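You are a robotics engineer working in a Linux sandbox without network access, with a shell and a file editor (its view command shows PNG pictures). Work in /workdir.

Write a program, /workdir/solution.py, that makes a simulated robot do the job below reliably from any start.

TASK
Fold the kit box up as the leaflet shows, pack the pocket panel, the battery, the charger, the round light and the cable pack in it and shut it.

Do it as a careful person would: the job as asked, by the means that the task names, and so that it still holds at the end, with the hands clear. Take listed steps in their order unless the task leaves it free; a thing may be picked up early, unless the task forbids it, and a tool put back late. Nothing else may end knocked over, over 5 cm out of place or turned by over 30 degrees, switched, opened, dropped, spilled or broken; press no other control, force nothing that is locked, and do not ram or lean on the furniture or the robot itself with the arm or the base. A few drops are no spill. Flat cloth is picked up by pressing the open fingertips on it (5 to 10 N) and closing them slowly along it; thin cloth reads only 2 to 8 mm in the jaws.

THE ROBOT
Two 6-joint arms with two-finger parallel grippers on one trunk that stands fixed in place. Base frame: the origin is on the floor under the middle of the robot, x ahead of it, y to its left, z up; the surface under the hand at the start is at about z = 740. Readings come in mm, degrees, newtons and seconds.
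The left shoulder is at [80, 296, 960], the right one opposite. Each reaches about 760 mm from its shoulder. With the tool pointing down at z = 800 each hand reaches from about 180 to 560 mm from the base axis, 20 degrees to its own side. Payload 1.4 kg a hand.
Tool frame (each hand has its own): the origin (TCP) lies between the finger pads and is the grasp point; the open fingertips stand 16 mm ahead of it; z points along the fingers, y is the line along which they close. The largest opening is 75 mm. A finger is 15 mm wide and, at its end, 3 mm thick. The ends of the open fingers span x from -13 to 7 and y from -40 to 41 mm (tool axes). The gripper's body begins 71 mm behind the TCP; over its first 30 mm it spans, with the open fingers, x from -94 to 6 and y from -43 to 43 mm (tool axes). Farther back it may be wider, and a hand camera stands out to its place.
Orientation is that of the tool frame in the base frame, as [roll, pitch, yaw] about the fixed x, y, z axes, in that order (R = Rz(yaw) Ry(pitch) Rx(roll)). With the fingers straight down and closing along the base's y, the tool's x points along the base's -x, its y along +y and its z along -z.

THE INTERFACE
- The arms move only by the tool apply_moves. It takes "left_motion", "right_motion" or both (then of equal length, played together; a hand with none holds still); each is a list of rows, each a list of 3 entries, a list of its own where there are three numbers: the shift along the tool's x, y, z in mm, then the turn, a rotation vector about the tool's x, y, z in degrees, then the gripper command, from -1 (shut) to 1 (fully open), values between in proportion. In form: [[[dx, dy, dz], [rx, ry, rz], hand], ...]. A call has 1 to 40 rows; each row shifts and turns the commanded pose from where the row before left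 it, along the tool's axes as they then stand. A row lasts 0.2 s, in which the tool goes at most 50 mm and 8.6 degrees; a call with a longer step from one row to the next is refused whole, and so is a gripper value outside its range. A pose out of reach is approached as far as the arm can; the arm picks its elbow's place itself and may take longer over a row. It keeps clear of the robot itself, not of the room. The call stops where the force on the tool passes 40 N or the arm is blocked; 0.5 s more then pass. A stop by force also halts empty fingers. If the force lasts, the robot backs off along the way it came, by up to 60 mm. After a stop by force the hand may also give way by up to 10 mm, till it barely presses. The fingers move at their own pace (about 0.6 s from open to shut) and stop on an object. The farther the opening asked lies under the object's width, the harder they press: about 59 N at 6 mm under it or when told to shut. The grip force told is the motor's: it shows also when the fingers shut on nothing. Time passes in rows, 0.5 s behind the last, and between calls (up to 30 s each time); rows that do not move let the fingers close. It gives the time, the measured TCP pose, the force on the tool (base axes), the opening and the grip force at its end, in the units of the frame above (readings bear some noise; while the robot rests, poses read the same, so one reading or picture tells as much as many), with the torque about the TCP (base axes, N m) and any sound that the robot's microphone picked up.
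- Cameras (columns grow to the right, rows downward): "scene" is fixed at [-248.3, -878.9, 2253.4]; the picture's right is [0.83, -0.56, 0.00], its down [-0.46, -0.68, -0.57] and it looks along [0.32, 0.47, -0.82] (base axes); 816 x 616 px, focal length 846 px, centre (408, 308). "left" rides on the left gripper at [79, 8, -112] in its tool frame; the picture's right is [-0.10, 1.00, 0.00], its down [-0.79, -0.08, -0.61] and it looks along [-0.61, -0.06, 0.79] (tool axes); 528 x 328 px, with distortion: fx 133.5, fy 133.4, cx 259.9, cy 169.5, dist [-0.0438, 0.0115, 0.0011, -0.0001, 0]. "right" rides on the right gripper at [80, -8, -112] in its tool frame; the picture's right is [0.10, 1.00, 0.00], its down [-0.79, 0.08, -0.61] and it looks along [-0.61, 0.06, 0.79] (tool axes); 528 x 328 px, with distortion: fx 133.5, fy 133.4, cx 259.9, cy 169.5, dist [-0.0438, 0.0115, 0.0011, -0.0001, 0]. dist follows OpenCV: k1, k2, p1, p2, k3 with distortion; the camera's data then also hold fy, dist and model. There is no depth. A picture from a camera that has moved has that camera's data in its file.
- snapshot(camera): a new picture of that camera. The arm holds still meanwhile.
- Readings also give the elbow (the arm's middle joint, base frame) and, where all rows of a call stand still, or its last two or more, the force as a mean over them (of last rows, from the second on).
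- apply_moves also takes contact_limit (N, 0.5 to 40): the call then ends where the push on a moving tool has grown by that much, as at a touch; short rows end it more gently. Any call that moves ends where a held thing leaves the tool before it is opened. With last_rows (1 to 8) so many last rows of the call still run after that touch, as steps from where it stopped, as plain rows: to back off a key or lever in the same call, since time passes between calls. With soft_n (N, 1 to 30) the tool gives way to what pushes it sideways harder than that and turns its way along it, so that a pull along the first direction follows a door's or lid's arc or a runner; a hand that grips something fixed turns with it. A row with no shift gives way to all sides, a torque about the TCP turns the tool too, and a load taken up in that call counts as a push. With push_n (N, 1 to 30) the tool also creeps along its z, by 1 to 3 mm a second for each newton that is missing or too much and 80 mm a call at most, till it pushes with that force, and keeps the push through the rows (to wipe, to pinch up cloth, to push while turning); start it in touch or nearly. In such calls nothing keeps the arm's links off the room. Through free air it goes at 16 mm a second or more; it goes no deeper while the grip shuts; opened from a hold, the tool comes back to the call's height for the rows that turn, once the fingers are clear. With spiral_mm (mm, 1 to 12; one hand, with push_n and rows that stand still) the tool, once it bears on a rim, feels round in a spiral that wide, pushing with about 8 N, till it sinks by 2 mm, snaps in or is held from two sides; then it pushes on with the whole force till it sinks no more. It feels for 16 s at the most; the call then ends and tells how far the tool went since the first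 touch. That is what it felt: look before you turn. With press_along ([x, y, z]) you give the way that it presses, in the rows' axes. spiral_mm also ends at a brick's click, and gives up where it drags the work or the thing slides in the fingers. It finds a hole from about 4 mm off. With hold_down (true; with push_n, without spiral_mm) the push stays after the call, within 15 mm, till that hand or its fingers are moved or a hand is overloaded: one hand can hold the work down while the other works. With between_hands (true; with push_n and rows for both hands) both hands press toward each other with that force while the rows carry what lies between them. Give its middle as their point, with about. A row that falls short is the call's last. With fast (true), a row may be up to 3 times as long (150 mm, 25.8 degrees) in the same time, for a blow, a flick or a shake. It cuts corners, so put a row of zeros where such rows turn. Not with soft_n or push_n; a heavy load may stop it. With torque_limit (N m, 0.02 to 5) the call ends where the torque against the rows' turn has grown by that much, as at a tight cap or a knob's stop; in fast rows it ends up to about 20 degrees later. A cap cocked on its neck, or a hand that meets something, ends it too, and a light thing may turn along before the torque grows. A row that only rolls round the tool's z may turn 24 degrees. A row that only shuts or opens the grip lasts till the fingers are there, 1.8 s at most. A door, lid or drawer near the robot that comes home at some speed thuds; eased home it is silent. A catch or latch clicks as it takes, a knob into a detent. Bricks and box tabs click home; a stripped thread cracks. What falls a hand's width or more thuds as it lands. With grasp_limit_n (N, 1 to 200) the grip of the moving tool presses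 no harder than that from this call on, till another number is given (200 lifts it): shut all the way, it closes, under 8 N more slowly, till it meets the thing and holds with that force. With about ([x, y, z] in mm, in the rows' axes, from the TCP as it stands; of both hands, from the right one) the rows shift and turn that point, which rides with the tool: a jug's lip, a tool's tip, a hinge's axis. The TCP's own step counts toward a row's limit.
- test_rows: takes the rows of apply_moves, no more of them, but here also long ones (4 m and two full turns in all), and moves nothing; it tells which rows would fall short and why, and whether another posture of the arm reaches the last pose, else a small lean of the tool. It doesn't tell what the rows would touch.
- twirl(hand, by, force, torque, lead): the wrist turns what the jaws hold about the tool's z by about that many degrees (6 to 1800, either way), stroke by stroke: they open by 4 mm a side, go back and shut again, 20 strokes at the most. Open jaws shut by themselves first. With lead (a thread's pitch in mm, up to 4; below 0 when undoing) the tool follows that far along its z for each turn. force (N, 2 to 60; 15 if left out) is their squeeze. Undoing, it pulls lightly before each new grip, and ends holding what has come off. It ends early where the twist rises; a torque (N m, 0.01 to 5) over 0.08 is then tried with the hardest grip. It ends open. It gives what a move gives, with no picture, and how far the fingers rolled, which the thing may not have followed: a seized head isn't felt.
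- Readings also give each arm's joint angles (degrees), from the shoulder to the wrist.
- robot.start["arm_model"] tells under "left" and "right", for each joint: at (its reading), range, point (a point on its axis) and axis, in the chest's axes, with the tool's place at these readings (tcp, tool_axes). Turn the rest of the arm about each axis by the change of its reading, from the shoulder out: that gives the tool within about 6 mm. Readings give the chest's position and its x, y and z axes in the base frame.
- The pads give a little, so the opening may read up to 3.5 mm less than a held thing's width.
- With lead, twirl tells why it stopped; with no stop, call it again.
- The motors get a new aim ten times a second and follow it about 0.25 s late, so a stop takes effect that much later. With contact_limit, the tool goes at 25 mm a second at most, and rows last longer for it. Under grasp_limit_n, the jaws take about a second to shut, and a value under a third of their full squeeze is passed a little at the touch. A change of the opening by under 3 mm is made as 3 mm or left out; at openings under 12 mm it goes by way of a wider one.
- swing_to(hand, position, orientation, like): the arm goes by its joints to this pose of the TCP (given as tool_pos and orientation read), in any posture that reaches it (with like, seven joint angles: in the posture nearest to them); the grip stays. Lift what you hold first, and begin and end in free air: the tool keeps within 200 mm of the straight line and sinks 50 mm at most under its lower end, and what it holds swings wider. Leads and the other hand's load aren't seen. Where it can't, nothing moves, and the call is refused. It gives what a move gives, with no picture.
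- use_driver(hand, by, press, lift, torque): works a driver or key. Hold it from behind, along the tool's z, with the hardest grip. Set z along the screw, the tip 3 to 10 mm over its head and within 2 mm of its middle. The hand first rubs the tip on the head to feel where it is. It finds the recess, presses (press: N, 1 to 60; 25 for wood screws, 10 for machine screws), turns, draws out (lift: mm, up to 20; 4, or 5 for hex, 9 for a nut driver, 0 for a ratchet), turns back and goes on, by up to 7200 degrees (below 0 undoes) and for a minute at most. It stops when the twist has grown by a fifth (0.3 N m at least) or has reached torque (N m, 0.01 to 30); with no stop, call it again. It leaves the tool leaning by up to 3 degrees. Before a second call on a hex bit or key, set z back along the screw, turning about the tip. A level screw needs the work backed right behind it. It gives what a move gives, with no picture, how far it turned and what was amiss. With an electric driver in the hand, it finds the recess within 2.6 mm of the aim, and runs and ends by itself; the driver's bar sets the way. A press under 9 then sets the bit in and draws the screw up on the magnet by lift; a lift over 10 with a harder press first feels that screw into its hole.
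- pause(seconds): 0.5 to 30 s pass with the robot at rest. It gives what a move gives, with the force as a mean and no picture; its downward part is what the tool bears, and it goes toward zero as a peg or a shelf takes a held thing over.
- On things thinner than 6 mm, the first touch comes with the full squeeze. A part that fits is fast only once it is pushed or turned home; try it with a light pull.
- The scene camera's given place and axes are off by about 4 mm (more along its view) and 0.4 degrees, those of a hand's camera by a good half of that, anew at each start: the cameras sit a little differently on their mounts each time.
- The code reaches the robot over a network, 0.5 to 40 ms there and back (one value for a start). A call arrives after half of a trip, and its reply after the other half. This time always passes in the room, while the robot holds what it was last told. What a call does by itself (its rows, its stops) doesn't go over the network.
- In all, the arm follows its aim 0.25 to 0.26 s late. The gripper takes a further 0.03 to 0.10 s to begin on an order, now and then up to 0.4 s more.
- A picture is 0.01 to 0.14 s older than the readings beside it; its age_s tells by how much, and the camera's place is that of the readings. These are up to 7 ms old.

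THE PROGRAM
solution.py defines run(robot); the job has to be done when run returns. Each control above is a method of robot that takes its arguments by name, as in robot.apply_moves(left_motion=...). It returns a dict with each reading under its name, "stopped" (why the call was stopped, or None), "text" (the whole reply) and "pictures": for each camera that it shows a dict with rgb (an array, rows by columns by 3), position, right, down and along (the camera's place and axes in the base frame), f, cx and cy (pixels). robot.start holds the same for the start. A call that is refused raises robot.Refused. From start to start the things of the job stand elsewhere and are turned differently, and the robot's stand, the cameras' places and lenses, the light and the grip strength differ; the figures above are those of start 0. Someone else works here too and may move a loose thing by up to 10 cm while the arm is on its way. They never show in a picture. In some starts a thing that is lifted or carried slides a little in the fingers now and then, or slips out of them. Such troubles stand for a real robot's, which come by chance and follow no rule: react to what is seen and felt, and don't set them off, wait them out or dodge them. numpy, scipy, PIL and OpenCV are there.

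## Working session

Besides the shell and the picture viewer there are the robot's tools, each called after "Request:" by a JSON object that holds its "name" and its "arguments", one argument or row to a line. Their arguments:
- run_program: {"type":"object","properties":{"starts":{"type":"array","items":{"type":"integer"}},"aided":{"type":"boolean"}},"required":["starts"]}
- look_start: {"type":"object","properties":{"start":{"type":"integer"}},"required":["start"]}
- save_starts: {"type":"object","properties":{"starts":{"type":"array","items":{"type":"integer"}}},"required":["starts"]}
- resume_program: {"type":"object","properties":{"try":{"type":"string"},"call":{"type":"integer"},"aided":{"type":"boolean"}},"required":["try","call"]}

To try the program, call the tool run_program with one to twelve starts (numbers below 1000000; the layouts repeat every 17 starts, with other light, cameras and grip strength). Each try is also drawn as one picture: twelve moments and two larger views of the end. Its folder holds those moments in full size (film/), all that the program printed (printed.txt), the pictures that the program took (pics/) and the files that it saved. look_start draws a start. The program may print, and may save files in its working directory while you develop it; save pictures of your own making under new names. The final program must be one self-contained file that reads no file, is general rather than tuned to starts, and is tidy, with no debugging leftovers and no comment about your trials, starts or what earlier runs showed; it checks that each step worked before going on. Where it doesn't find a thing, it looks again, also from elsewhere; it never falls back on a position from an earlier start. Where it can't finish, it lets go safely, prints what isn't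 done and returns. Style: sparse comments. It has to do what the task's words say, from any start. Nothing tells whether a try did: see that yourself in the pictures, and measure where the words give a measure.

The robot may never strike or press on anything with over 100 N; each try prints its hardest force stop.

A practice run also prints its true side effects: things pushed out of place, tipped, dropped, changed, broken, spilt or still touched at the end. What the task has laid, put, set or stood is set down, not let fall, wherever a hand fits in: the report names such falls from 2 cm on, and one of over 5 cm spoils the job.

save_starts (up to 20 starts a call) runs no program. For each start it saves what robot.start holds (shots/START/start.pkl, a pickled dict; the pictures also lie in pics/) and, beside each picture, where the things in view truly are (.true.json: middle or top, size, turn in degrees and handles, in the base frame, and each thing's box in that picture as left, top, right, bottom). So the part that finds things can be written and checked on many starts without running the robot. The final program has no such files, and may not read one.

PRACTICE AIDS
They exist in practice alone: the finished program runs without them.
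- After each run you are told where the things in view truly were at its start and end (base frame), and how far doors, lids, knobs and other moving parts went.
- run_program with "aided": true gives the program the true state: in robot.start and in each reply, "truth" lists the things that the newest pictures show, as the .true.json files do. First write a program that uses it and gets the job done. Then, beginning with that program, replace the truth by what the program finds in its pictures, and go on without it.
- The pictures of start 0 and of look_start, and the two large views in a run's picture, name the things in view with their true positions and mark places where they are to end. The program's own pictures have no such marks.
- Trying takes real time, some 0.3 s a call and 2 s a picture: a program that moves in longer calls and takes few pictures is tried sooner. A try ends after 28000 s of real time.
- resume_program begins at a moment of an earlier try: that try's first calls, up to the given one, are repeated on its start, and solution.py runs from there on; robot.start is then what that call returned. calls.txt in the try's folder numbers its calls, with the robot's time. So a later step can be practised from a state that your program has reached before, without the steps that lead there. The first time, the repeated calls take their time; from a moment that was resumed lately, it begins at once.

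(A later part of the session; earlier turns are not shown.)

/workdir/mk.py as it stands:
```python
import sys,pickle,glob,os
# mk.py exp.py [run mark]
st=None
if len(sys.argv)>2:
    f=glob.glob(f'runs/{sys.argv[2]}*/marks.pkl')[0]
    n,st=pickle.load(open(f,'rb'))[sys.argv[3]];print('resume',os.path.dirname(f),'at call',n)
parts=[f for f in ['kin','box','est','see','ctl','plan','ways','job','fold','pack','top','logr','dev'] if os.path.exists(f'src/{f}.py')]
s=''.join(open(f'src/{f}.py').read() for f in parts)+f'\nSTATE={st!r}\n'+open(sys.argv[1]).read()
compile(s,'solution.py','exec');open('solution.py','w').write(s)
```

View /workdir/tmp/m.png

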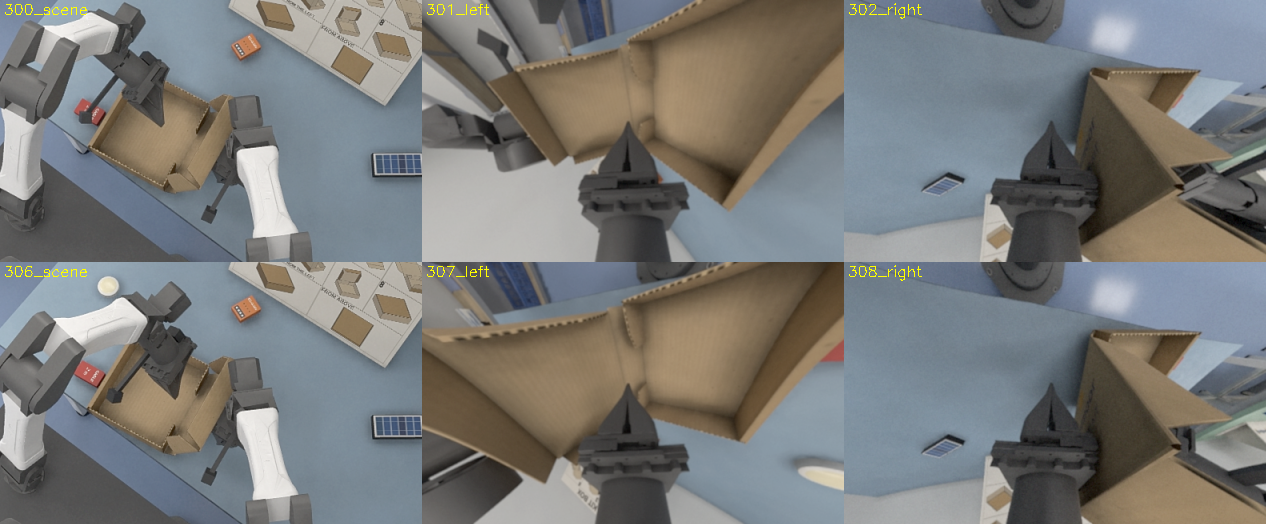

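```bash
cd /workdir && wc -l src/*.py exp/f1.py mk.py && cat src/kin.py src/box.py
```

```text
   30 src/base0.py
   90 src/box.py
  162 src/ctl.py
   51 src/dev.py
  220 src/est.py
  158 src/fold.py
  103 src/job.py
  136 src/kin.py
   30 src/logr.py
  120 src/plan.py
  221 src/ways.py
   19 exp/f1.py
    9 mk.py
 1349 total
from functools import partial
from itertools import product

import cv2
import numpy as np
from scipy.interpolate import interp1d
from scipy.spatial import cKDTree
from scipy.spatial.transform import Rotation

HANDS = ('left', 'right')
SIDE = {'left': 1, 'right': -1}
OTHER = {'left': 'right', 'right': 'left'}
TABLE = 740.0
DOWN = np.diag([-1.0, 1.0, -1.0])
EX, EY, EZ = np.eye(3)


def rot(v):
    return cv2.Rodrigues(np.radians(np.asarray(v, float)))[0]


def rotvec(R):
    return Rotation.from_matrix(R).as_rotvec(degrees=True)


def about(axis, angle):
    angle, i, j = np.radians(angle), (axis + 1) % 3, (axis + 2) % 3
    R = np.zeros(np.shape(angle) + (3, 3))
    R[..., axis, axis] = 1
    R[..., i, i] = R[..., j, j] = np.cos(angle)
    R[..., j, i] = np.sin(angle)
    R[..., i, j] = -R[..., j, i]
    return R


rx, ry, rz = (partial(about, axis) for axis in range(3))


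def frame(R=None, p=(0, 0, 0)):
    R = np.eye(3) if R is None else R
    T = np.zeros(np.broadcast_shapes(R.shape[:-2], np.shape(p)[:-1]) + (4, 4))
    T[..., :3, :3], T[..., :3, 3], T[..., 3, 3] = R, p, 1
    return T


def inv(T):
    return frame(T[:3, :3].T, -T[:3, :3].T @ T[:3, 3])


def apply(T, p):
    return np.asarray(p, float) @ T[:3, :3].T + T[:3, 3]


def unit(v):
    return np.asarray(v, float) / np.linalg.norm(v)


def wrap(a):
    return (a + 180) % 360 - 180


def sind(a):
    return np.sin(np.radians(a))


def cosd(a):
    return np.cos(np.radians(a))


def atan2d(y, x):
    return np.degrees(np.arctan2(y, x))


# Joints: base yaw, shoulder, elbow, wrist pitch, wrist yaw, roll; the same signs for both arms.
Q_LOW = np.array([-140, -88, 2, -88, -88, -118.0])
Q_HIGH = np.array([140, 118, 152, 88, 88, 118.0])
WRIST_TO_TCP = np.array([44, 0, 166.3])


def chain(hand, q):
    """Tool pose, and a point and an axis for each joint."""
    q = np.moveaxis(q, -1, 0)
    R1 = rz(q[0])
    p1 = R1[..., 2] * 960 + (60, 300 * SIDE[hand], 0)
    p2 = p1 + R1[..., 0] * 20
    p3 = p2 + (R1 @ ry(q[1]))[..., 2] * 264
    p4 = p3 + R1 @ ry(q[1] + q[2] - 90) @ (245, 0, 60)
    R4 = R1 @ ry(q[1] + q[2] + q[3] - 180)
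    p5 = p4 - R4[..., 2] * 74
    R5 = R4 @ rx(q[4])
    R = R5 @ rz(q[5]) @ DOWN
    points = np.stack([p1, p2, p3, p4, p5, p5], -2)
    axes = np.stack([R1[..., 2], R1[..., 1], R1[..., 1], R1[..., 1], R4[..., 0], R5[..., 2]], -2)
    return frame(R, p5 + R @ WRIST_TO_TCP), points, axes


def fk(hand, q):
    return chain(hand, q)[0]


def ik(hand, T):
    """Joints for a tool pose; beyond the arm's reach the elbow is given as over-stretched."""
    R = T[..., :3, :3]
    x, y, z = np.moveaxis(T[..., :3, 3] - R @ WRIST_TO_TCP - (60, 300 * SIDE[hand], 960), -1, 0)
    yaw = atan2d(y, x)
    M = rz(-yaw) @ R @ DOWN
    pitch = atan2d(M[..., 0, 2], M[..., 2, 2])
    side = -np.degrees(np.arcsin(np.clip(M[..., 1, 2], -1, 1)))
    roll = atan2d(M[..., 1, 0], M[..., 1, 1])
    r, z = np.hypot(x, y) - 20 + 74 * sind(pitch), z + 74 * cosd(pitch)
    d, a, b = np.hypot(r, z), 264.0, np.hypot(245, 60)
    bend = np.degrees(np.arccos(np.clip((d * d - a * a - b * b) / (2 * a * b), -1, 1)))
    shoulder = atan2d(r, z) - atan2d(b * sind(bend), a + b * cosd(bend))
    elbow = bend + atan2d(60, 245) - np.maximum(d - a - b, 0) / 2
    return np.stack([yaw, shoulder, elbow, pitch + 180 - shoulder - elbow, side, roll], -1)


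def slack(q):
    """The margin in degrees to the nearest limit of a joint or of the reach."""
    bend = q[..., 2] - 13.8
    stretch = np.where(bend > 0, 258 * (1 - cosd(bend / 2)), bend) - 1.5
    return np.minimum(np.minimum(q - Q_LOW, Q_HIGH - q).min(-1), stretch)


def read_pose(reply, hand):
    R = Rotation.from_euler('xyz', reply[hand + '_orientation'], degrees=True).as_matrix()
    return frame(R, reply[hand + '_tool_pos'])


def between(A, B, t):
    R = A[:3, :3] @ rot(rotvec(A[:3, :3].T @ B[:3, :3]) * t)
    return frame(R, A[:3, 3] * (1 - t) + B[:3, 3] * t)


def gap(A, B):
    return np.linalg.norm(A[:3, 3] - B[:3, 3]), np.linalg.norm(rotvec(A[:3, :3].T @ B[:3, :3]))


# The blank, in its own frame: x across, y toward the front wall, z up from the table.
CARD = 3.0


def both_halves(half):
    return half + [(-x, y) for x, y in half[::-1]]


def blank_panels():
    """name: (parent, point on the crease, axis of folding, outline)."""
    panels = {
        'base': (None, None, None, both_halves([(101.5, -91.5), (101.5, 91.5)])),
        'front': ('base', (0, 91.5), EX, both_halves([(102.8, 91.5), (102.8, 144.5)])),
        'top': ('front', (0, 144.5), EX, both_halves([(99, 144.5), (98.8, 151.5)])),
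        'inner': ('top', (0, 151.5), EX, both_halves(
            [(98.8, 151.5), (96.2, 203), (73.5, 203), (73, 206), (40, 206), (39.5, 203)])),
        'back': ('base', (0, -91.5), -EX, both_halves([(101.5, -144.5), (101.5, -91.5)])),
        'lid': ('back', (0, -144.5), -EX, both_halves([(97, -317.7), (97, -144.5)])),
        'flap': ('lid', (0, -317.7), -EX, both_halves([(80.4, -363.2), (92.8, -317.7)])),
    }
    for s, tag in ((1, '+'), (-1, '-')):
        def put(name, parent, point, axis, outline):
            panels[name + tag] = (parent, (s * point[0], point[1]), axis, [(s * x, y) for x, y in outline])
        put('side', 'base', (101.5, 0), -s * EY, [(101.5, -88.3), (154.6, -88.3), (154.6, 88.3), (101.5, 88.3)])
        for e, name in ((1, 'fear'), (-1, 'bear')):
            ear = [(105.5, 88.3), (152.8, 88.3), (152.8, 129), (142.7, 148.5), (105.5, 148.5)]
            put(name, 'side' + tag, (128, e * 88.3), e * EX, [(x, e * y) for x, y in ear])
        put('wing', 'lid', (97, -230), -s * EY, [(97, -311.5), (142.4, -294.4), (142.4, -201), (130, -176.3),
                                                 (113.8, -157.6), (97, -151)])
    for name, (parent, point, axis, outline) in panels.items():
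        outline = np.array(outline, float)
        if cv2.contourArea(outline.astype('f4'), True) < 0:
            outline = outline[::-1]
        panels[name] = (parent, point and np.array([*point, CARD / 2]), axis, outline)
    return panels


PANELS = blank_panels()
NAMES = list(PANELS)
CREASES = NAMES[1:]


def panel_poses(angles):
    poses = {'base': np.eye(4)}
    for name, angle in zip(CREASES, angles):
        parent, point, axis, _ = PANELS[name]
        R = rot(axis * angle)
        poses[name] = poses[parent] @ frame(R, point - R @ point)
    return poses


def outline_samples(step=4.0):
    points, normals, owner = [], [], []
    for k, name in enumerate(NAMES):
        outline = PANELS[name][3]
        for a, b in zip(outline, np.roll(outline, -1, 0)):
            length = np.linalg.norm(b - a)
            d = (b - a) / length
            if length > 12:
                for t in np.linspace(4, length - 4, int((length - 8) / step) + 1):
                    points.append([*(a + d * t), 0])
                    normals.append([d[1], -d[0], 0])
                    owner.append(k)
    return np.array(points), np.array(normals), np.array(owner)


EDGE_POINTS, EDGE_NORMALS, EDGE_OWNER = outline_samples()


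def inside(outline, p):
    a, b = outline, np.roll(outline, -1, 0)
    x, y = p[:, :1], p[:, 1:2]
    crossing = (a[:, 1] > y) != (b[:, 1] > y)
    at = a[:, 0] + (y - a[:, 1]) * (b[:, 0] - a[:, 0]) / (b[:, 1] - a[:, 1] + 1e-9)
    return (crossing & (x < at)).sum(1) % 2 == 1


def cast(poses, rays):
    """For rays from the origin of the poses' frame: the first panel that each meets (-1: none), and how far."""
    which, far = np.full(len(rays), -1), np.full(len(rays), np.inf)
    for k, T in enumerate(poses):
        origin, d = inv(T)[:3, 3], rays @ T[:3, :3]
        for z in (0, CARD):
            t = (z - origin[2]) / (d[:, 2] + 1e-12)
            hit = (t > 0) & (t < far)
            hit[hit] = inside(PANELS[NAMES[k]][3], origin + d[hit] * t[hit, None])
            which[hit], far[hit] = k, t[hit]
    return which, far
```

```bash
cd /workdir && cat src/est.py
```

```text
def small(v):
    return frame(rot(v[3:6]), v[:3])


def camera_mount(hand):
    s = SIDE[hand]
    right, along = unit([-0.0973 * s, 0.9953, 0]), unit([-0.6091, -0.05955 * s, 0.7908])
    return frame(np.array([right, np.cross(along, right), along]).T, (79.5, 7.85 * s, -112))


class Picture:
    def __init__(self, camera, data, q=None, opening=None):
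        self.camera, self.data, self.q, self.opening = camera, data, q, opening
        self.rgb = cv2.GaussianBlur(data['rgb'].astype('f4'), (0, 0), 0.6)
        u, _, v = np.linalg.svd(np.array([data['right'], data['down'], data['along']]).T)
        self.given = frame(u @ v, data['position'])
        self.focal = np.array([data['f'], data.get('fy', data['f'])])
        self.centre = np.array([data['cx'], data['cy']]) - 0.5
        self.dist = np.array(data.get('dist', np.zeros(5)), float)

    def project(self, X):
        z = np.maximum(X[..., 2], 1e-3)
        x, y = X[..., 0] / z, X[..., 1] / z
        k1, k2, p1, p2, k3 = self.dist
        r = np.minimum(x * x + y * y, 9)
        d = 1 + r * (k1 + r * (k2 + r * k3))
        bent = [x * d + 2 * p1 * x * y + p2 * (r + 2 * x * x), y * d + p1 * (r + 2 * y * y) + 2 * p2 * x * y]
        return np.stack(bent, -1) * self.focal + self.centre

    def rays(self, pixels):
        X = np.concatenate([(pixels - self.centre) / self.focal, np.ones(pixels.shape[:-1] + (1,))], -1)
        for _ in range(8 if self.dist.any() else 0):
            X[..., :2] += 0.8 * (pixels - self.project(X)) / self.focal
        return X / np.linalg.norm(X, axis=-1, keepdims=True)

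    def shows(self, pixels, border=3):
        return ((pixels > border) & (pixels < np.array(self.rgb.shape[1::-1]) - 1 - border)).all(-1)

    def sample(self, pixels):
        return cv2.remap(self.rgb, pixels.astype('f4'), None, cv2.INTER_LINEAR)


def warmth(rgb):
    return (rgb[..., 0] - rgb[..., 2]) / (rgb[..., 0] + rgb[..., 2] + 10)


class World:
    """A Kalman filter over the errors of both arms and all cameras, the box's pose and its folds."""
    ARM = {'left': slice(0, 28), 'right': slice(28, 56)}
    SCENE, BOX, FOLDS = slice(56, 62), slice(62, 68), slice(68, 82)
    # joint offsets, play, sag, the arm's foot, the camera's mount
    PLAY = np.array([0.15, 0.04, 0.04, 0.08, 0.12, 0.2])
    ARM_SPREAD = np.r_[1.5, 1.5, 1.5, 3, 3, 3, PLAY, 0.08, 0.1, 0.3, 0.5, 6, 6, 6, 1, 1, 1, 3, 2, 3, 0.3, 0.3, 0.3]
    SAG = np.array([0.03, 0.05, 0.35, 0.8])
    MASSES = np.array([1.47, 0.98, 0.47, 1.1])

    def __init__(self):
        self.x = np.zeros(82)
        spread = np.r_[self.ARM_SPREAD, self.ARM_SPREAD, 4, 4, 9, 0.35, 0.35, 0.35, np.zeros(20)]
        self.P = np.diag(spread ** 2 + 1e-6)

    def arm_errors(self, hand, q, x=None):
        """What the joints truly stand beyond their readings, and how the arm's foot is displaced."""
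        e = (self.x if x is None else x)[self.ARM[hand]]
        T, points, axes = chain(hand, q)
        gripper = T[..., None, :3, :] @ (-44, 0, -105, 1)
        centres = np.concatenate([(points[..., 1:3, :] + points[..., 2:4, :]) / 2, points[..., 4:5, :], gripper], -2)
        beyond = np.zeros_like(q) + e[:6] + e[6:12]
        for j in range(1, 5):
            lever = self.MASSES[j - 1:] @ (centres[..., j - 1:, :] - points[..., j:j + 1, :])
            torque = 9.81e-3 * (lever[..., 0] * axes[..., j, 1] - lever[..., 1] * axes[..., j, 0])
            beyond[..., j] += (self.SAG[j - 1] + e[11 + j]) * torque
        foot = frame(None, (60, 300 * SIDE[hand], 960))
        return beyond, foot @ small(e[16:22]) @ inv(foot)

    def tool(self, hand, q, x=None):
        beyond, foot = self.arm_errors(hand, q, x)
        return foot @ fk(hand, q + beyond)

    def joints_for(self, hand, T):
        """The readings at which the tool truly is at T."""
        q = ik(hand, T)
        for _ in range(2):
            beyond, foot = self.arm_errors(hand, q)
            q = ik(hand, inv(foot) @ T) - beyond
        return q

    def camera(self, pic, x=None):
        x = self.x if x is None else x
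        if pic.camera == 'scene':
            return pic.given @ small(x[self.SCENE])
        return self.tool(pic.camera, pic.q, x) @ small(x[self.ARM[pic.camera]][22:]) @ camera_mount(pic.camera)

    def box(self, x=None):
        b = (self.x if x is None else x)[self.BOX]
        return frame(rz(b[5]) @ rot((b[3], b[4], 0)), b[:3] + (0, 0, TABLE))

    def fold(self, name):
        return self.x[self.FOLDS][CREASES.index(name)]

    def reset(self, index, value, spread):
        index = np.arange(82)[index]
        self.x[index] = value
        self.P[index, :] = 0
        self.P[:, index] = 0
        self.P[index, index] = np.square(spread) + 1e-6

    def expect(self, name, angle, spread):
        self.reset(self.FOLDS.start + CREASES.index(name), angle, spread)

    def loosen(self, shift, turn):
        self.P[self.BOX, self.BOX] += np.diag(np.square([shift, shift, 0, 0, 0, turn]))

    def arm_moved(self, hand):
        start = self.ARM[hand].start
        self.reset(slice(start + 6, start + 12), 0, self.PLAY)

    def view(self, pic):
        """The box in the camera's frame, and how that pose and the folds change with the state."""
        M = inv(self.camera(pic)) @ self.box()
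        G = np.zeros((20, 82))
        G[6:, self.FOLDS] = np.eye(14)
        for i in np.r_[self.ARM.get(pic.camera, self.SCENE), self.BOX]:
            x = self.x.copy()
            x[i] += 0.01
            D = inv(M) @ inv(self.camera(pic, x)) @ self.box(x)
            G[:6, i] = np.r_[D[:3, 3], np.degrees([D[2, 1], D[0, 2], D[1, 0]])] / 0.01
        return M, G

    def absorb(self, pic, reach=None):
        """Fit the box's outline to a picture. Gives the number of edge points that agree."""
        M, G = self.view(pic)
        S = G @ self.P @ G.T + 1e-8 * np.eye(20)
        fit = fit_outline(pic, M, self.x[self.FOLDS], S, reach)
        if fit is None:
            return 0
        pose, folds, information, pull, count = fit
        prior = self.x.copy()
        for _ in range(2):
            D = inv(M) @ pose
            miss = np.r_[D[:3, 3], rotvec(D[:3, :3]), folds - self.x[self.FOLDS]] + G @ (self.x - prior)
            gain = self.P @ G.T @ np.linalg.inv(np.eye(20) + information @ G @ self.P @ G.T)
            self.x = prior + gain @ (information @ miss + pull)
            P = self.P - gain @ information @ G @ self.P
            M, G = self.view(pic)
        self.P = (P + P.T) / 2
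        return count


def visible_edges(pic, M, folds):
    """Outline points that the camera sees: pixels, outward normals, what lies behind, and their derivatives."""
    local = panel_poses(folds)
    poses = np.array([M @ local[name] for name in NAMES])
    R, t = poses[EDGE_OWNER, :3, :3], poses[EDGE_OWNER, :3, 3]
    X = np.einsum('nij,nj->ni', R, EDGE_POINTS) + t
    out, up = np.einsum('nij,nj->ni', R, EDGE_NORMALS), R[:, :, 2]
    from_above, rim_seen = ((X + up * CARD / 2) * up).sum(1) < 0, (X * out).sum(1) < 0
    X = X + up * np.where(rim_seen, np.where(from_above, 1, CARD - 1), np.where(from_above, CARD, 0))[:, None]
    u = pic.project(X)
    keep = (X[:, 2] > 15) & pic.shows(u)
    X, u, out, up, from_above, owner = (a[keep] for a in (X, u, out, up, from_above, EDGE_OWNER))
    along = pic.project(X + 0.3 * np.cross(up, out)) - u
    n = along[:, ::-1] * (-1, 1) * np.where(from_above, 1, -1)[:, None]
    n /= np.linalg.norm(n, axis=1, keepdims=True) + 1e-12
    behind, far = cast(poses, pic.rays(np.vstack([u + 1.5 * n, u + 3.5 * n, u - 0.5 * n])))
    behind, far = behind.reshape(3, -1), far.reshape(3, -1)
    seen = far.min(0) > np.linalg.norm(X, axis=1) - 6
    slope = np.stack([((pic.project(X + 0.1 * e) - u) * n).sum(1) * 10 for e in np.eye(3)], 1)
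    J = np.zeros((len(X), 20))
    J[:, :3] = slope @ M[:3, :3]
    J[:, 3:6] = np.radians(np.cross(X - M[:3, 3], slope)) @ M[:3, :3]
    for k, name in enumerate(NAMES):
        own = owner == k
        while name != 'base':
            parent, point, axis, _ = PANELS[name]
            T = poses[NAMES.index(name)]
            J[own, 5 + NAMES.index(name)] = np.radians(np.cross(X[own] - apply(T, point), slope[own]) @ T[:3, :3] @ axis)
            name = parent
    return u[seen], n[seen], behind[:2].max(0)[seen], J[seen], owner[seen]


def find_edges(pic, u, n, reach):
    """Along each normal, the offset of the step from card to table, and whether there is one."""
    s = np.arange(-reach - 3, reach + 3.01, 0.5)
    rgb = pic.sample(u[:, None] + s[None, :, None] * n[:, None])
    colour, warm = rgb[..., 0] - rgb[..., 2], warmth(rgb)
    step = (colour[:, 5:-7] - colour[:, 7:-5]) * ((warm[:, :-12] > 0.1) & (warm[:, 12:] < -0.05))
    best, top = step.argmax(1), step.max(1)
    near = abs(np.arange(step.shape[1]) - best[:, None]) < 4
    weight = np.clip(step - 0.6 * top[:, None], 0, None) * near
    return weight @ s[6:-6] / (weight.sum(1) + 1e-9), top > 6


def fit_outline(pic, M, folds, S, reach):
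    prior = np.linalg.inv(S)
    d = np.zeros(20)
    for _ in range(12):
        u, n, behind, J, _ = visible_edges(pic, M @ small(d), folds + d[6:])
        u, n, J = u[behind < 0], n[behind < 0], J[behind < 0]
        if len(u) < 12:
            return None
        if reach is None:
            reach = np.clip(2.5 * np.percentile(np.sqrt(((J @ S) * J).sum(1)), 85), 4, 30)
        e, found = find_edges(pic, u, n, round(reach))
        J, e = J[found], e[found]
        move = np.zeros(20)
        for _ in range(8):
            w = 1 / (1 + ((e - J @ move) / max(0.5, reach / 5)) ** 2) ** 2 / 0.8 ** 2
            information = J.T @ (J * w[:, None])
            move = np.linalg.solve(information + prior, J.T @ (w * e) - prior @ d)
        d += move
        if reach <= 2.5:
            break
        reach = max(2.5, reach * 0.7)
    count = int((abs(e - J @ move) < 0.8).sum())
    if count < max(12, 0.6 * len(e)):
        return None
    return M @ small(d), folds + d[6:], information, prior @ d, count
```

```bash
cd /workdir && cat src/ctl.py src/plan.py
```

```text
class Failed(Exception):
    pass


# Degrees that a joint yields for one N m: in its motor, and unread behind it.
GIVE = np.degrees(1 / np.array([300, 350, 300, 13, 13, 10.0]))
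FLEX = np.array([0.03, 0.03, 0.05, 0.35, 0.8, 0.8])
TIP = np.array([0, 0, 16.0])


class Station:
    """Where a point of the tool stands, how the tool is turned and opened, and the force that the point exerts."""

    def __init__(self, place, R, opening, force=(0, 0, 0), point=TIP):
        self.place, self.R, self.opening, self.force, self.point = (
            np.asarray(v, float) for v in (place, R, opening, force, point))

    def pose(self):
        return frame(self.R, self.place - (self.R @ self.point[..., None])[..., 0])

    def but(self, **changes):
        return Station(**{**vars(self), **changes})

    def within(self, T):
        return self.but(place=apply(T, self.place), R=T[:3, :3] @ self.R, force=self.force @ T[:3, :3].T)

    def raised(self, by):
        return self.but(place=self.place + by * EZ, force=0 * self.force)

    def toward(self, goal, t):
        mixed = {key: value + (vars(goal)[key] - value) * t for key, value in vars(self).items()}
        return Station(**mixed).but(R=self.R @ rot(rotvec(self.R.T @ goal.R) * t))


def stack(stations):
    return Station(**{key: [vars(s)[key] for s in stations] for key in vars(stations[0])})


def postures(world, hand, station):
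    """The joints as they stand at a station, and as they must be commanded for its force."""
    q = world.joints_for(hand, station.pose())
    T, points, axes = chain(hand, q)
    at = T[..., :3, 3] + (T[..., :3, :3] @ station.point[..., None])[..., 0]
    torques = (np.cross(at[..., None, :] - points, station.force[..., None, :]) * axes).sum(-1) / 1000
    return q, q + torques * (GIVE + FLEX)


class Arms:
    """Moves the tools to true poses, by way of the world's picture of the arms' errors."""

    def __init__(self, robot, world):
        self.robot, self.world, self.reply = robot, world, robot.start
        self.command = {h: read_pose(self.reply, h) for h in HANDS}
        self.opening = {h: min(75.0, self.width(h)) for h in HANDS}
        self.settled = {h: 1 for h in HANDS}
        self.station = {h: None for h in HANDS}
        self.heard = ''

    def joints(self, hand):
        q = ik(hand, read_pose(self.reply, hand))
        return q - FLEX / GIVE * (self.commanded(hand) - q)

    def commanded(self, hand):
        return ik(hand, self.command[hand])

    def pose(self, hand):
        return self.world.tool(hand, self.joints(hand))

    def aim(self, hand):
        if self.station[hand]:
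            return self.station[hand]
        T = self.world.tool(hand, self.commanded(hand))
        return Station(apply(T, TIP), T[:3, :3], self.opening[hand])

    def miss(self, hand):
        """How far the working point stands from its station."""
        aim = self.aim(hand)
        return apply(self.pose(hand), aim.point) - aim.place

    def force(self, hand):
        return np.array(self.reply[hand + '_ft_force'])

    def width(self, hand):
        return self.reply[hand + '_grip_width']

    def lost_grip(self):
        return 'left the tool' in (self.reply.get('stopped') or '')

    def picture(self, camera):
        data = self.robot.snapshot(camera=camera)['pictures'][camera]
        if camera == 'scene':
            return Picture(camera, data)
        return Picture(camera, data, self.joints(camera), self.width(camera))

    def wait(self, seconds):
        self.reply = self.robot.pause(seconds=seconds)
        self.heard += self.reply.get('heard') or ''

    def play(self, tracks, free=False, **options):
        """tracks: for each hand, a commanded pose and an opening for each row. True if all rows ran."""
        count = len(next(iter(tracks.values())))
        size = int(np.ceil(count / np.ceil(count / 40)))
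        for first in range(0, count, size):
            motions = {}
            for hand, track in tracks.items():
                rows = motions[hand + '_motion'] = []
                for T, opening in track[first:first + size]:
                    D, grip = inv(self.command[hand]) @ T, float(np.clip(opening / 37.5 - 1, -1, 1))
                    rows.append([D[:3, 3].tolist(), rotvec(D[:3, :3]).tolist(), grip])
                    self.command[hand], self.opening[hand] = T, float(opening)
                self.world.arm_moved(hand)
                self.station[hand] = None
            self.reply = self.robot.apply_moves(**motions, **options)
            self.heard += self.reply.get('heard') or ''
            self.robot.log[-1][2]['cmd'] = dict(self.command)  # DEV
            short = [h for h in HANDS if any(key.startswith(h + ' hand out of reach') for key in self.reply)]
            if short or self.reply['stopped']:
                print('!!', self.robot.n, self.reply['stopped'], [v for k, v in self.reply.items() if 'out of reach' in k])  # DEV
                for hand in tracks if self.reply['stopped'] else short:
                    self.command[hand], self.settled[hand] = read_pose(self.reply, hand), 1
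                return False
        for hand in tracks if free else ():
            self.settled[hand] = min(self.settled[hand] + 1, 8)
            self.command[hand] = between(self.command[hand], read_pose(self.reply, hand), 1 / self.settled[hand])
        return True

    def move(self, paths, step=12.0, **options):
        """paths: for each hand, as many stations to pass on straight lines."""
        rows = {h: [self.aim(h)] for h in paths}
        for goals in zip(*paths.values()):
            starts, count = [rows[h][-1] for h in paths], 1
            for start, goal in zip(starts, goals):
                shift, turn = gap(start.pose(), goal.pose())
                change = np.linalg.norm(goal.force - start.force)
                count = max(count, np.ceil(shift / step), np.ceil(max(turn / 8, shift / 40) + change / 5))
            for hand, start, goal in zip(paths, starts, goals):
                rows[hand] += [start.toward(goal, t / count) for t in np.arange(1, count + 1)]
        tracks = {}
        for hand in paths:
            stations = stack(rows[hand][1:])
            q = postures(self.world, hand, stations)[1]
            if slack(q).min() < -1:
                print('reach', hand, q[slack(q).argmin()], stations.place[slack(q).argmin()])  # DEV
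                raise Failed(f'the {hand} hand does not reach')
            tracks[hand] = list(zip(fk(hand, q), stations.opening))
        done = self.play(tracks, **options)
        if done:
            self.station.update({h: paths[h][-1] for h in paths})
        return done

    def swing(self, routes, openings, step=50.0, turn=15.0):
        """Through free air, along these finely spaced joint angles."""
        shifts = [np.linalg.norm(np.diff(fk(h, q)[:, :3, 3], axis=0), axis=1) / step for h, q in routes.items()]
        turns = [np.linalg.norm(np.diff(q, axis=0), axis=1) / turn for q in routes.values()]
        clock = np.r_[0, np.cumsum(np.max(shifts + turns, 0) + 1e-6)]
        count = int(clock[-1] + 3)
        speed = np.minimum(np.minimum(np.arange(count), np.arange(count)[::-1]) + 1, 3)
        times = np.cumsum(speed) / speed.sum() * clock[-1]
        tracks = {h: [(T, openings[h]) for T in fk(h, interp1d(clock, q, axis=0)(times))] for h, q in routes.items()}
        return self.play(tracks, free=True, fast=True)


def hand_balls():
    """x, y, z, radius, and the finger that the ball rides on."""
    balls = [(-46, 0, -115, 34, 0), (-44, 0, -166, 43, 0), (84, 0, -118, 24, 0), (45, 0, -120, 15, 0),
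             (12, 0, -118, 15, 0)]
    for s in (-1, 1):
        balls += [(0, s, 11, 6, s), (-4, 3 * s, -5, 10, s), (-12, 5 * s, -28, 17, s), (-12, 13 * s, -55, 17, s),
                  (-45, 12 * s, -52, 18, s), (-78, 12 * s, -62, 17, s), (-16, 26 * s, -82, 22, 0),
                  (-74, 26 * s, -82, 22, 0)]
    return np.array(balls, float)


HAND_BALLS = hand_balls()
RADII = np.r_[HAND_BALLS[:, 3], 42, 45, 38, 38, 38, 38, 45, 43, 43, 43, 43, 48]
REST = {h: np.array([SIDE[h] * 25, 10, 100, 70, 0, 0.0]) for h in HANDS}


def told_body(hand, q, opening):
    """Centres of the balls that cover a hand and its arm, as the robot takes them to be."""
    T, points, axes = chain(hand, q)
    local = HAND_BALLS[:, :3] + np.multiply.outer(opening, np.outer(HAND_BALLS[:, 4], EY / 2))
    gripper = local @ np.swapaxes(T[..., :3, :3], -1, -2) + T[..., None, :3, 3]
    motor = points[..., 4:5, :] + 68 * axes[..., 4:5, :]
    forearm = np.linspace(points[..., 3, :], points[..., 2, :], 5, endpoint=False, axis=-2)
    upper_arm = np.linspace(points[..., 2, :], points[..., 1, :], 6, axis=-2)
    return np.concatenate([gripper, motor, forearm, upper_arm], -2)


def body(world, hand, q, opening):
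    beyond, foot = world.arm_errors(hand, q)
    return apply(foot, told_body(hand, q + beyond, opening))


def room_between(a, b):
    squares = (a * a).sum(-1)[..., None] + (b * b).sum(-1)[..., None, :] - 2 * a @ np.swapaxes(b, -1, -2)
    return (np.sqrt(abs(squares)) - RADII[:, None] - RADII).min((-1, -2))


def room_to_trunk(balls):
    plate = np.linalg.norm(np.maximum(abs(balls - (0, 0, 826)) - (162, 433, 31), 0), axis=-1)
    shoulders = np.linalg.norm(abs(balls) - np.clip(balls, (60, 300, 860), (60, 300, 960)), axis=-1) - 63
    return (np.minimum(plate, shoulders) - RADII)[..., :-4].min(-1)


def room_around(balls, points):
    """The gap from a body to these points, to the table and to the robot's trunk."""
    table = np.where(RADII > 12, balls[..., 2] - TABLE + 6, np.inf)
    things = cKDTree(points).query(balls, distance_upper_bound=90)[0] if len(points) else np.inf
    return np.minimum((np.minimum(table, things) - RADII).min(-1), room_to_trunk(balls))


def shortfall(value, wanted):
    """A cost that reaches 10 where nothing is left of the wanted margin."""
    return 10 * np.square(np.maximum(1 - value / wanted, 0))


def panel_samples(step=10.0):
    samples = {}
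    for name, (_, _, _, outline) in PANELS.items():
        low, high = outline.min(0) + 0.5, outline.max(0) - 0.5
        grid = np.meshgrid(*[np.linspace(a, b, int((b - a) / step) + 2) for a, b in zip(low, high)], [CARD / 2])
        grid = np.stack(grid, -1).reshape(-1, 3)
        samples[name] = grid[inside(outline, grid)]
    return samples


PANEL_SAMPLES = panel_samples()


def card_points(world, without=(), **folds):
    """Points on the card that stands up, with some folds at other angles than now."""
    poses = panel_poses([folds.get(name, world.fold(name)) for name in CREASES])
    points = np.vstack([apply(poses[name], PANEL_SAMPLES[name]) for name in NAMES if name not in without])
    return apply(world.box(), points[points[:, 2] > 9])


def leanings(tilts, roll_step=45):
    """Tool orientations that lean to all sides by these angles and are rolled all round, and their tilts."""
    leans = [(tilt, heading) for tilt in tilts for heading in (range(0, 360, 30) if tilt else (0,))]
    pairs = [(rot(rz(heading) @ EY * tilt) @ rz(roll) @ DOWN, tilt)
             for tilt, heading in leans for roll in range(0, 360, roll_step)]
    return tuple(np.array(column) for column in zip(*pairs))


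def hardship(world, hand, stations, points):
    """The cost of standing at each station for want of reach or room, and the body there."""
    q, command = postures(world, hand, stations)
    balls = body(world, hand, q, stations.opening)
    margin = np.minimum(slack(q), slack(command))
    margin = np.minimum(margin, room_to_trunk(told_body(hand, command, stations.opening)) - 4)
    room = room_around(balls, points)
    return shortfall(margin, 12) + shortfall(room, 12) + 50 * (margin < 1) + 20 * (room < 3), balls


def find_routes(world, starts, goals, openings, points):
    """Joint paths for both arms that keep clear of the points and of each other."""
    n, options = 25, {}
    for hand in HANDS:
        a, b = starts[hand], goals.get(hand, starts[hand])
        lifts = []
        for q in (a, b):
            higher = ik(hand, frame(None, np.outer([0, 30, 60, 90], EZ)) @ fk(hand, q))
            lifts.append(higher[max(np.flatnonzero(slack(higher) > 3), default=0)])
        corners = [(a, b), (a, *lifts, b), (a, REST[hand], b), (a, lifts[0], REST[hand], lifts[1], b)]
        q = np.array([interp1d(np.linspace(0, 1, len(c)), c, axis=0)(np.linspace(0, 1, n)) for c in corners])
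        balls = body(world, hand, q, openings[hand])
        room = room_around(balls, points)
        length = abs(np.diff(q, axis=1) * (2, 2, 2, 1, 1, 1)).max(-1).sum(1) / 300
        options[hand] = list(zip(q, balls, shortfall(room, 25).mean(1) * length * 3 + shortfall(room, 10).max(1), length))
    steps = np.arange(n)
    early, late = np.r_[steps, 0 * steps + n - 1], np.r_[0 * steps, steps]
    plans = []
    for (qa, a, cost_a, length_a), (qb, b, cost_b, length_b) in product(*options.values()):
        for i, j in ((steps, steps), (early, late), (late, early)):
            length = max(length_a, length_b) + min(length_a, length_b) * (0.3 if i is j else 1)
            plans.append((cost_a + cost_b + length + shortfall(room_between(a[i], b[j]).min(), 35), qa[i], qb[j]))
    cost, *routes = min(plans, key=lambda plan: plan[0])
    if cost > 6: print('route cost', round(cost, 1))  # DEV
    return {h: q for h, q in zip(HANDS, routes) if h in goals or np.ptp(q, axis=0).max() > 1}
```

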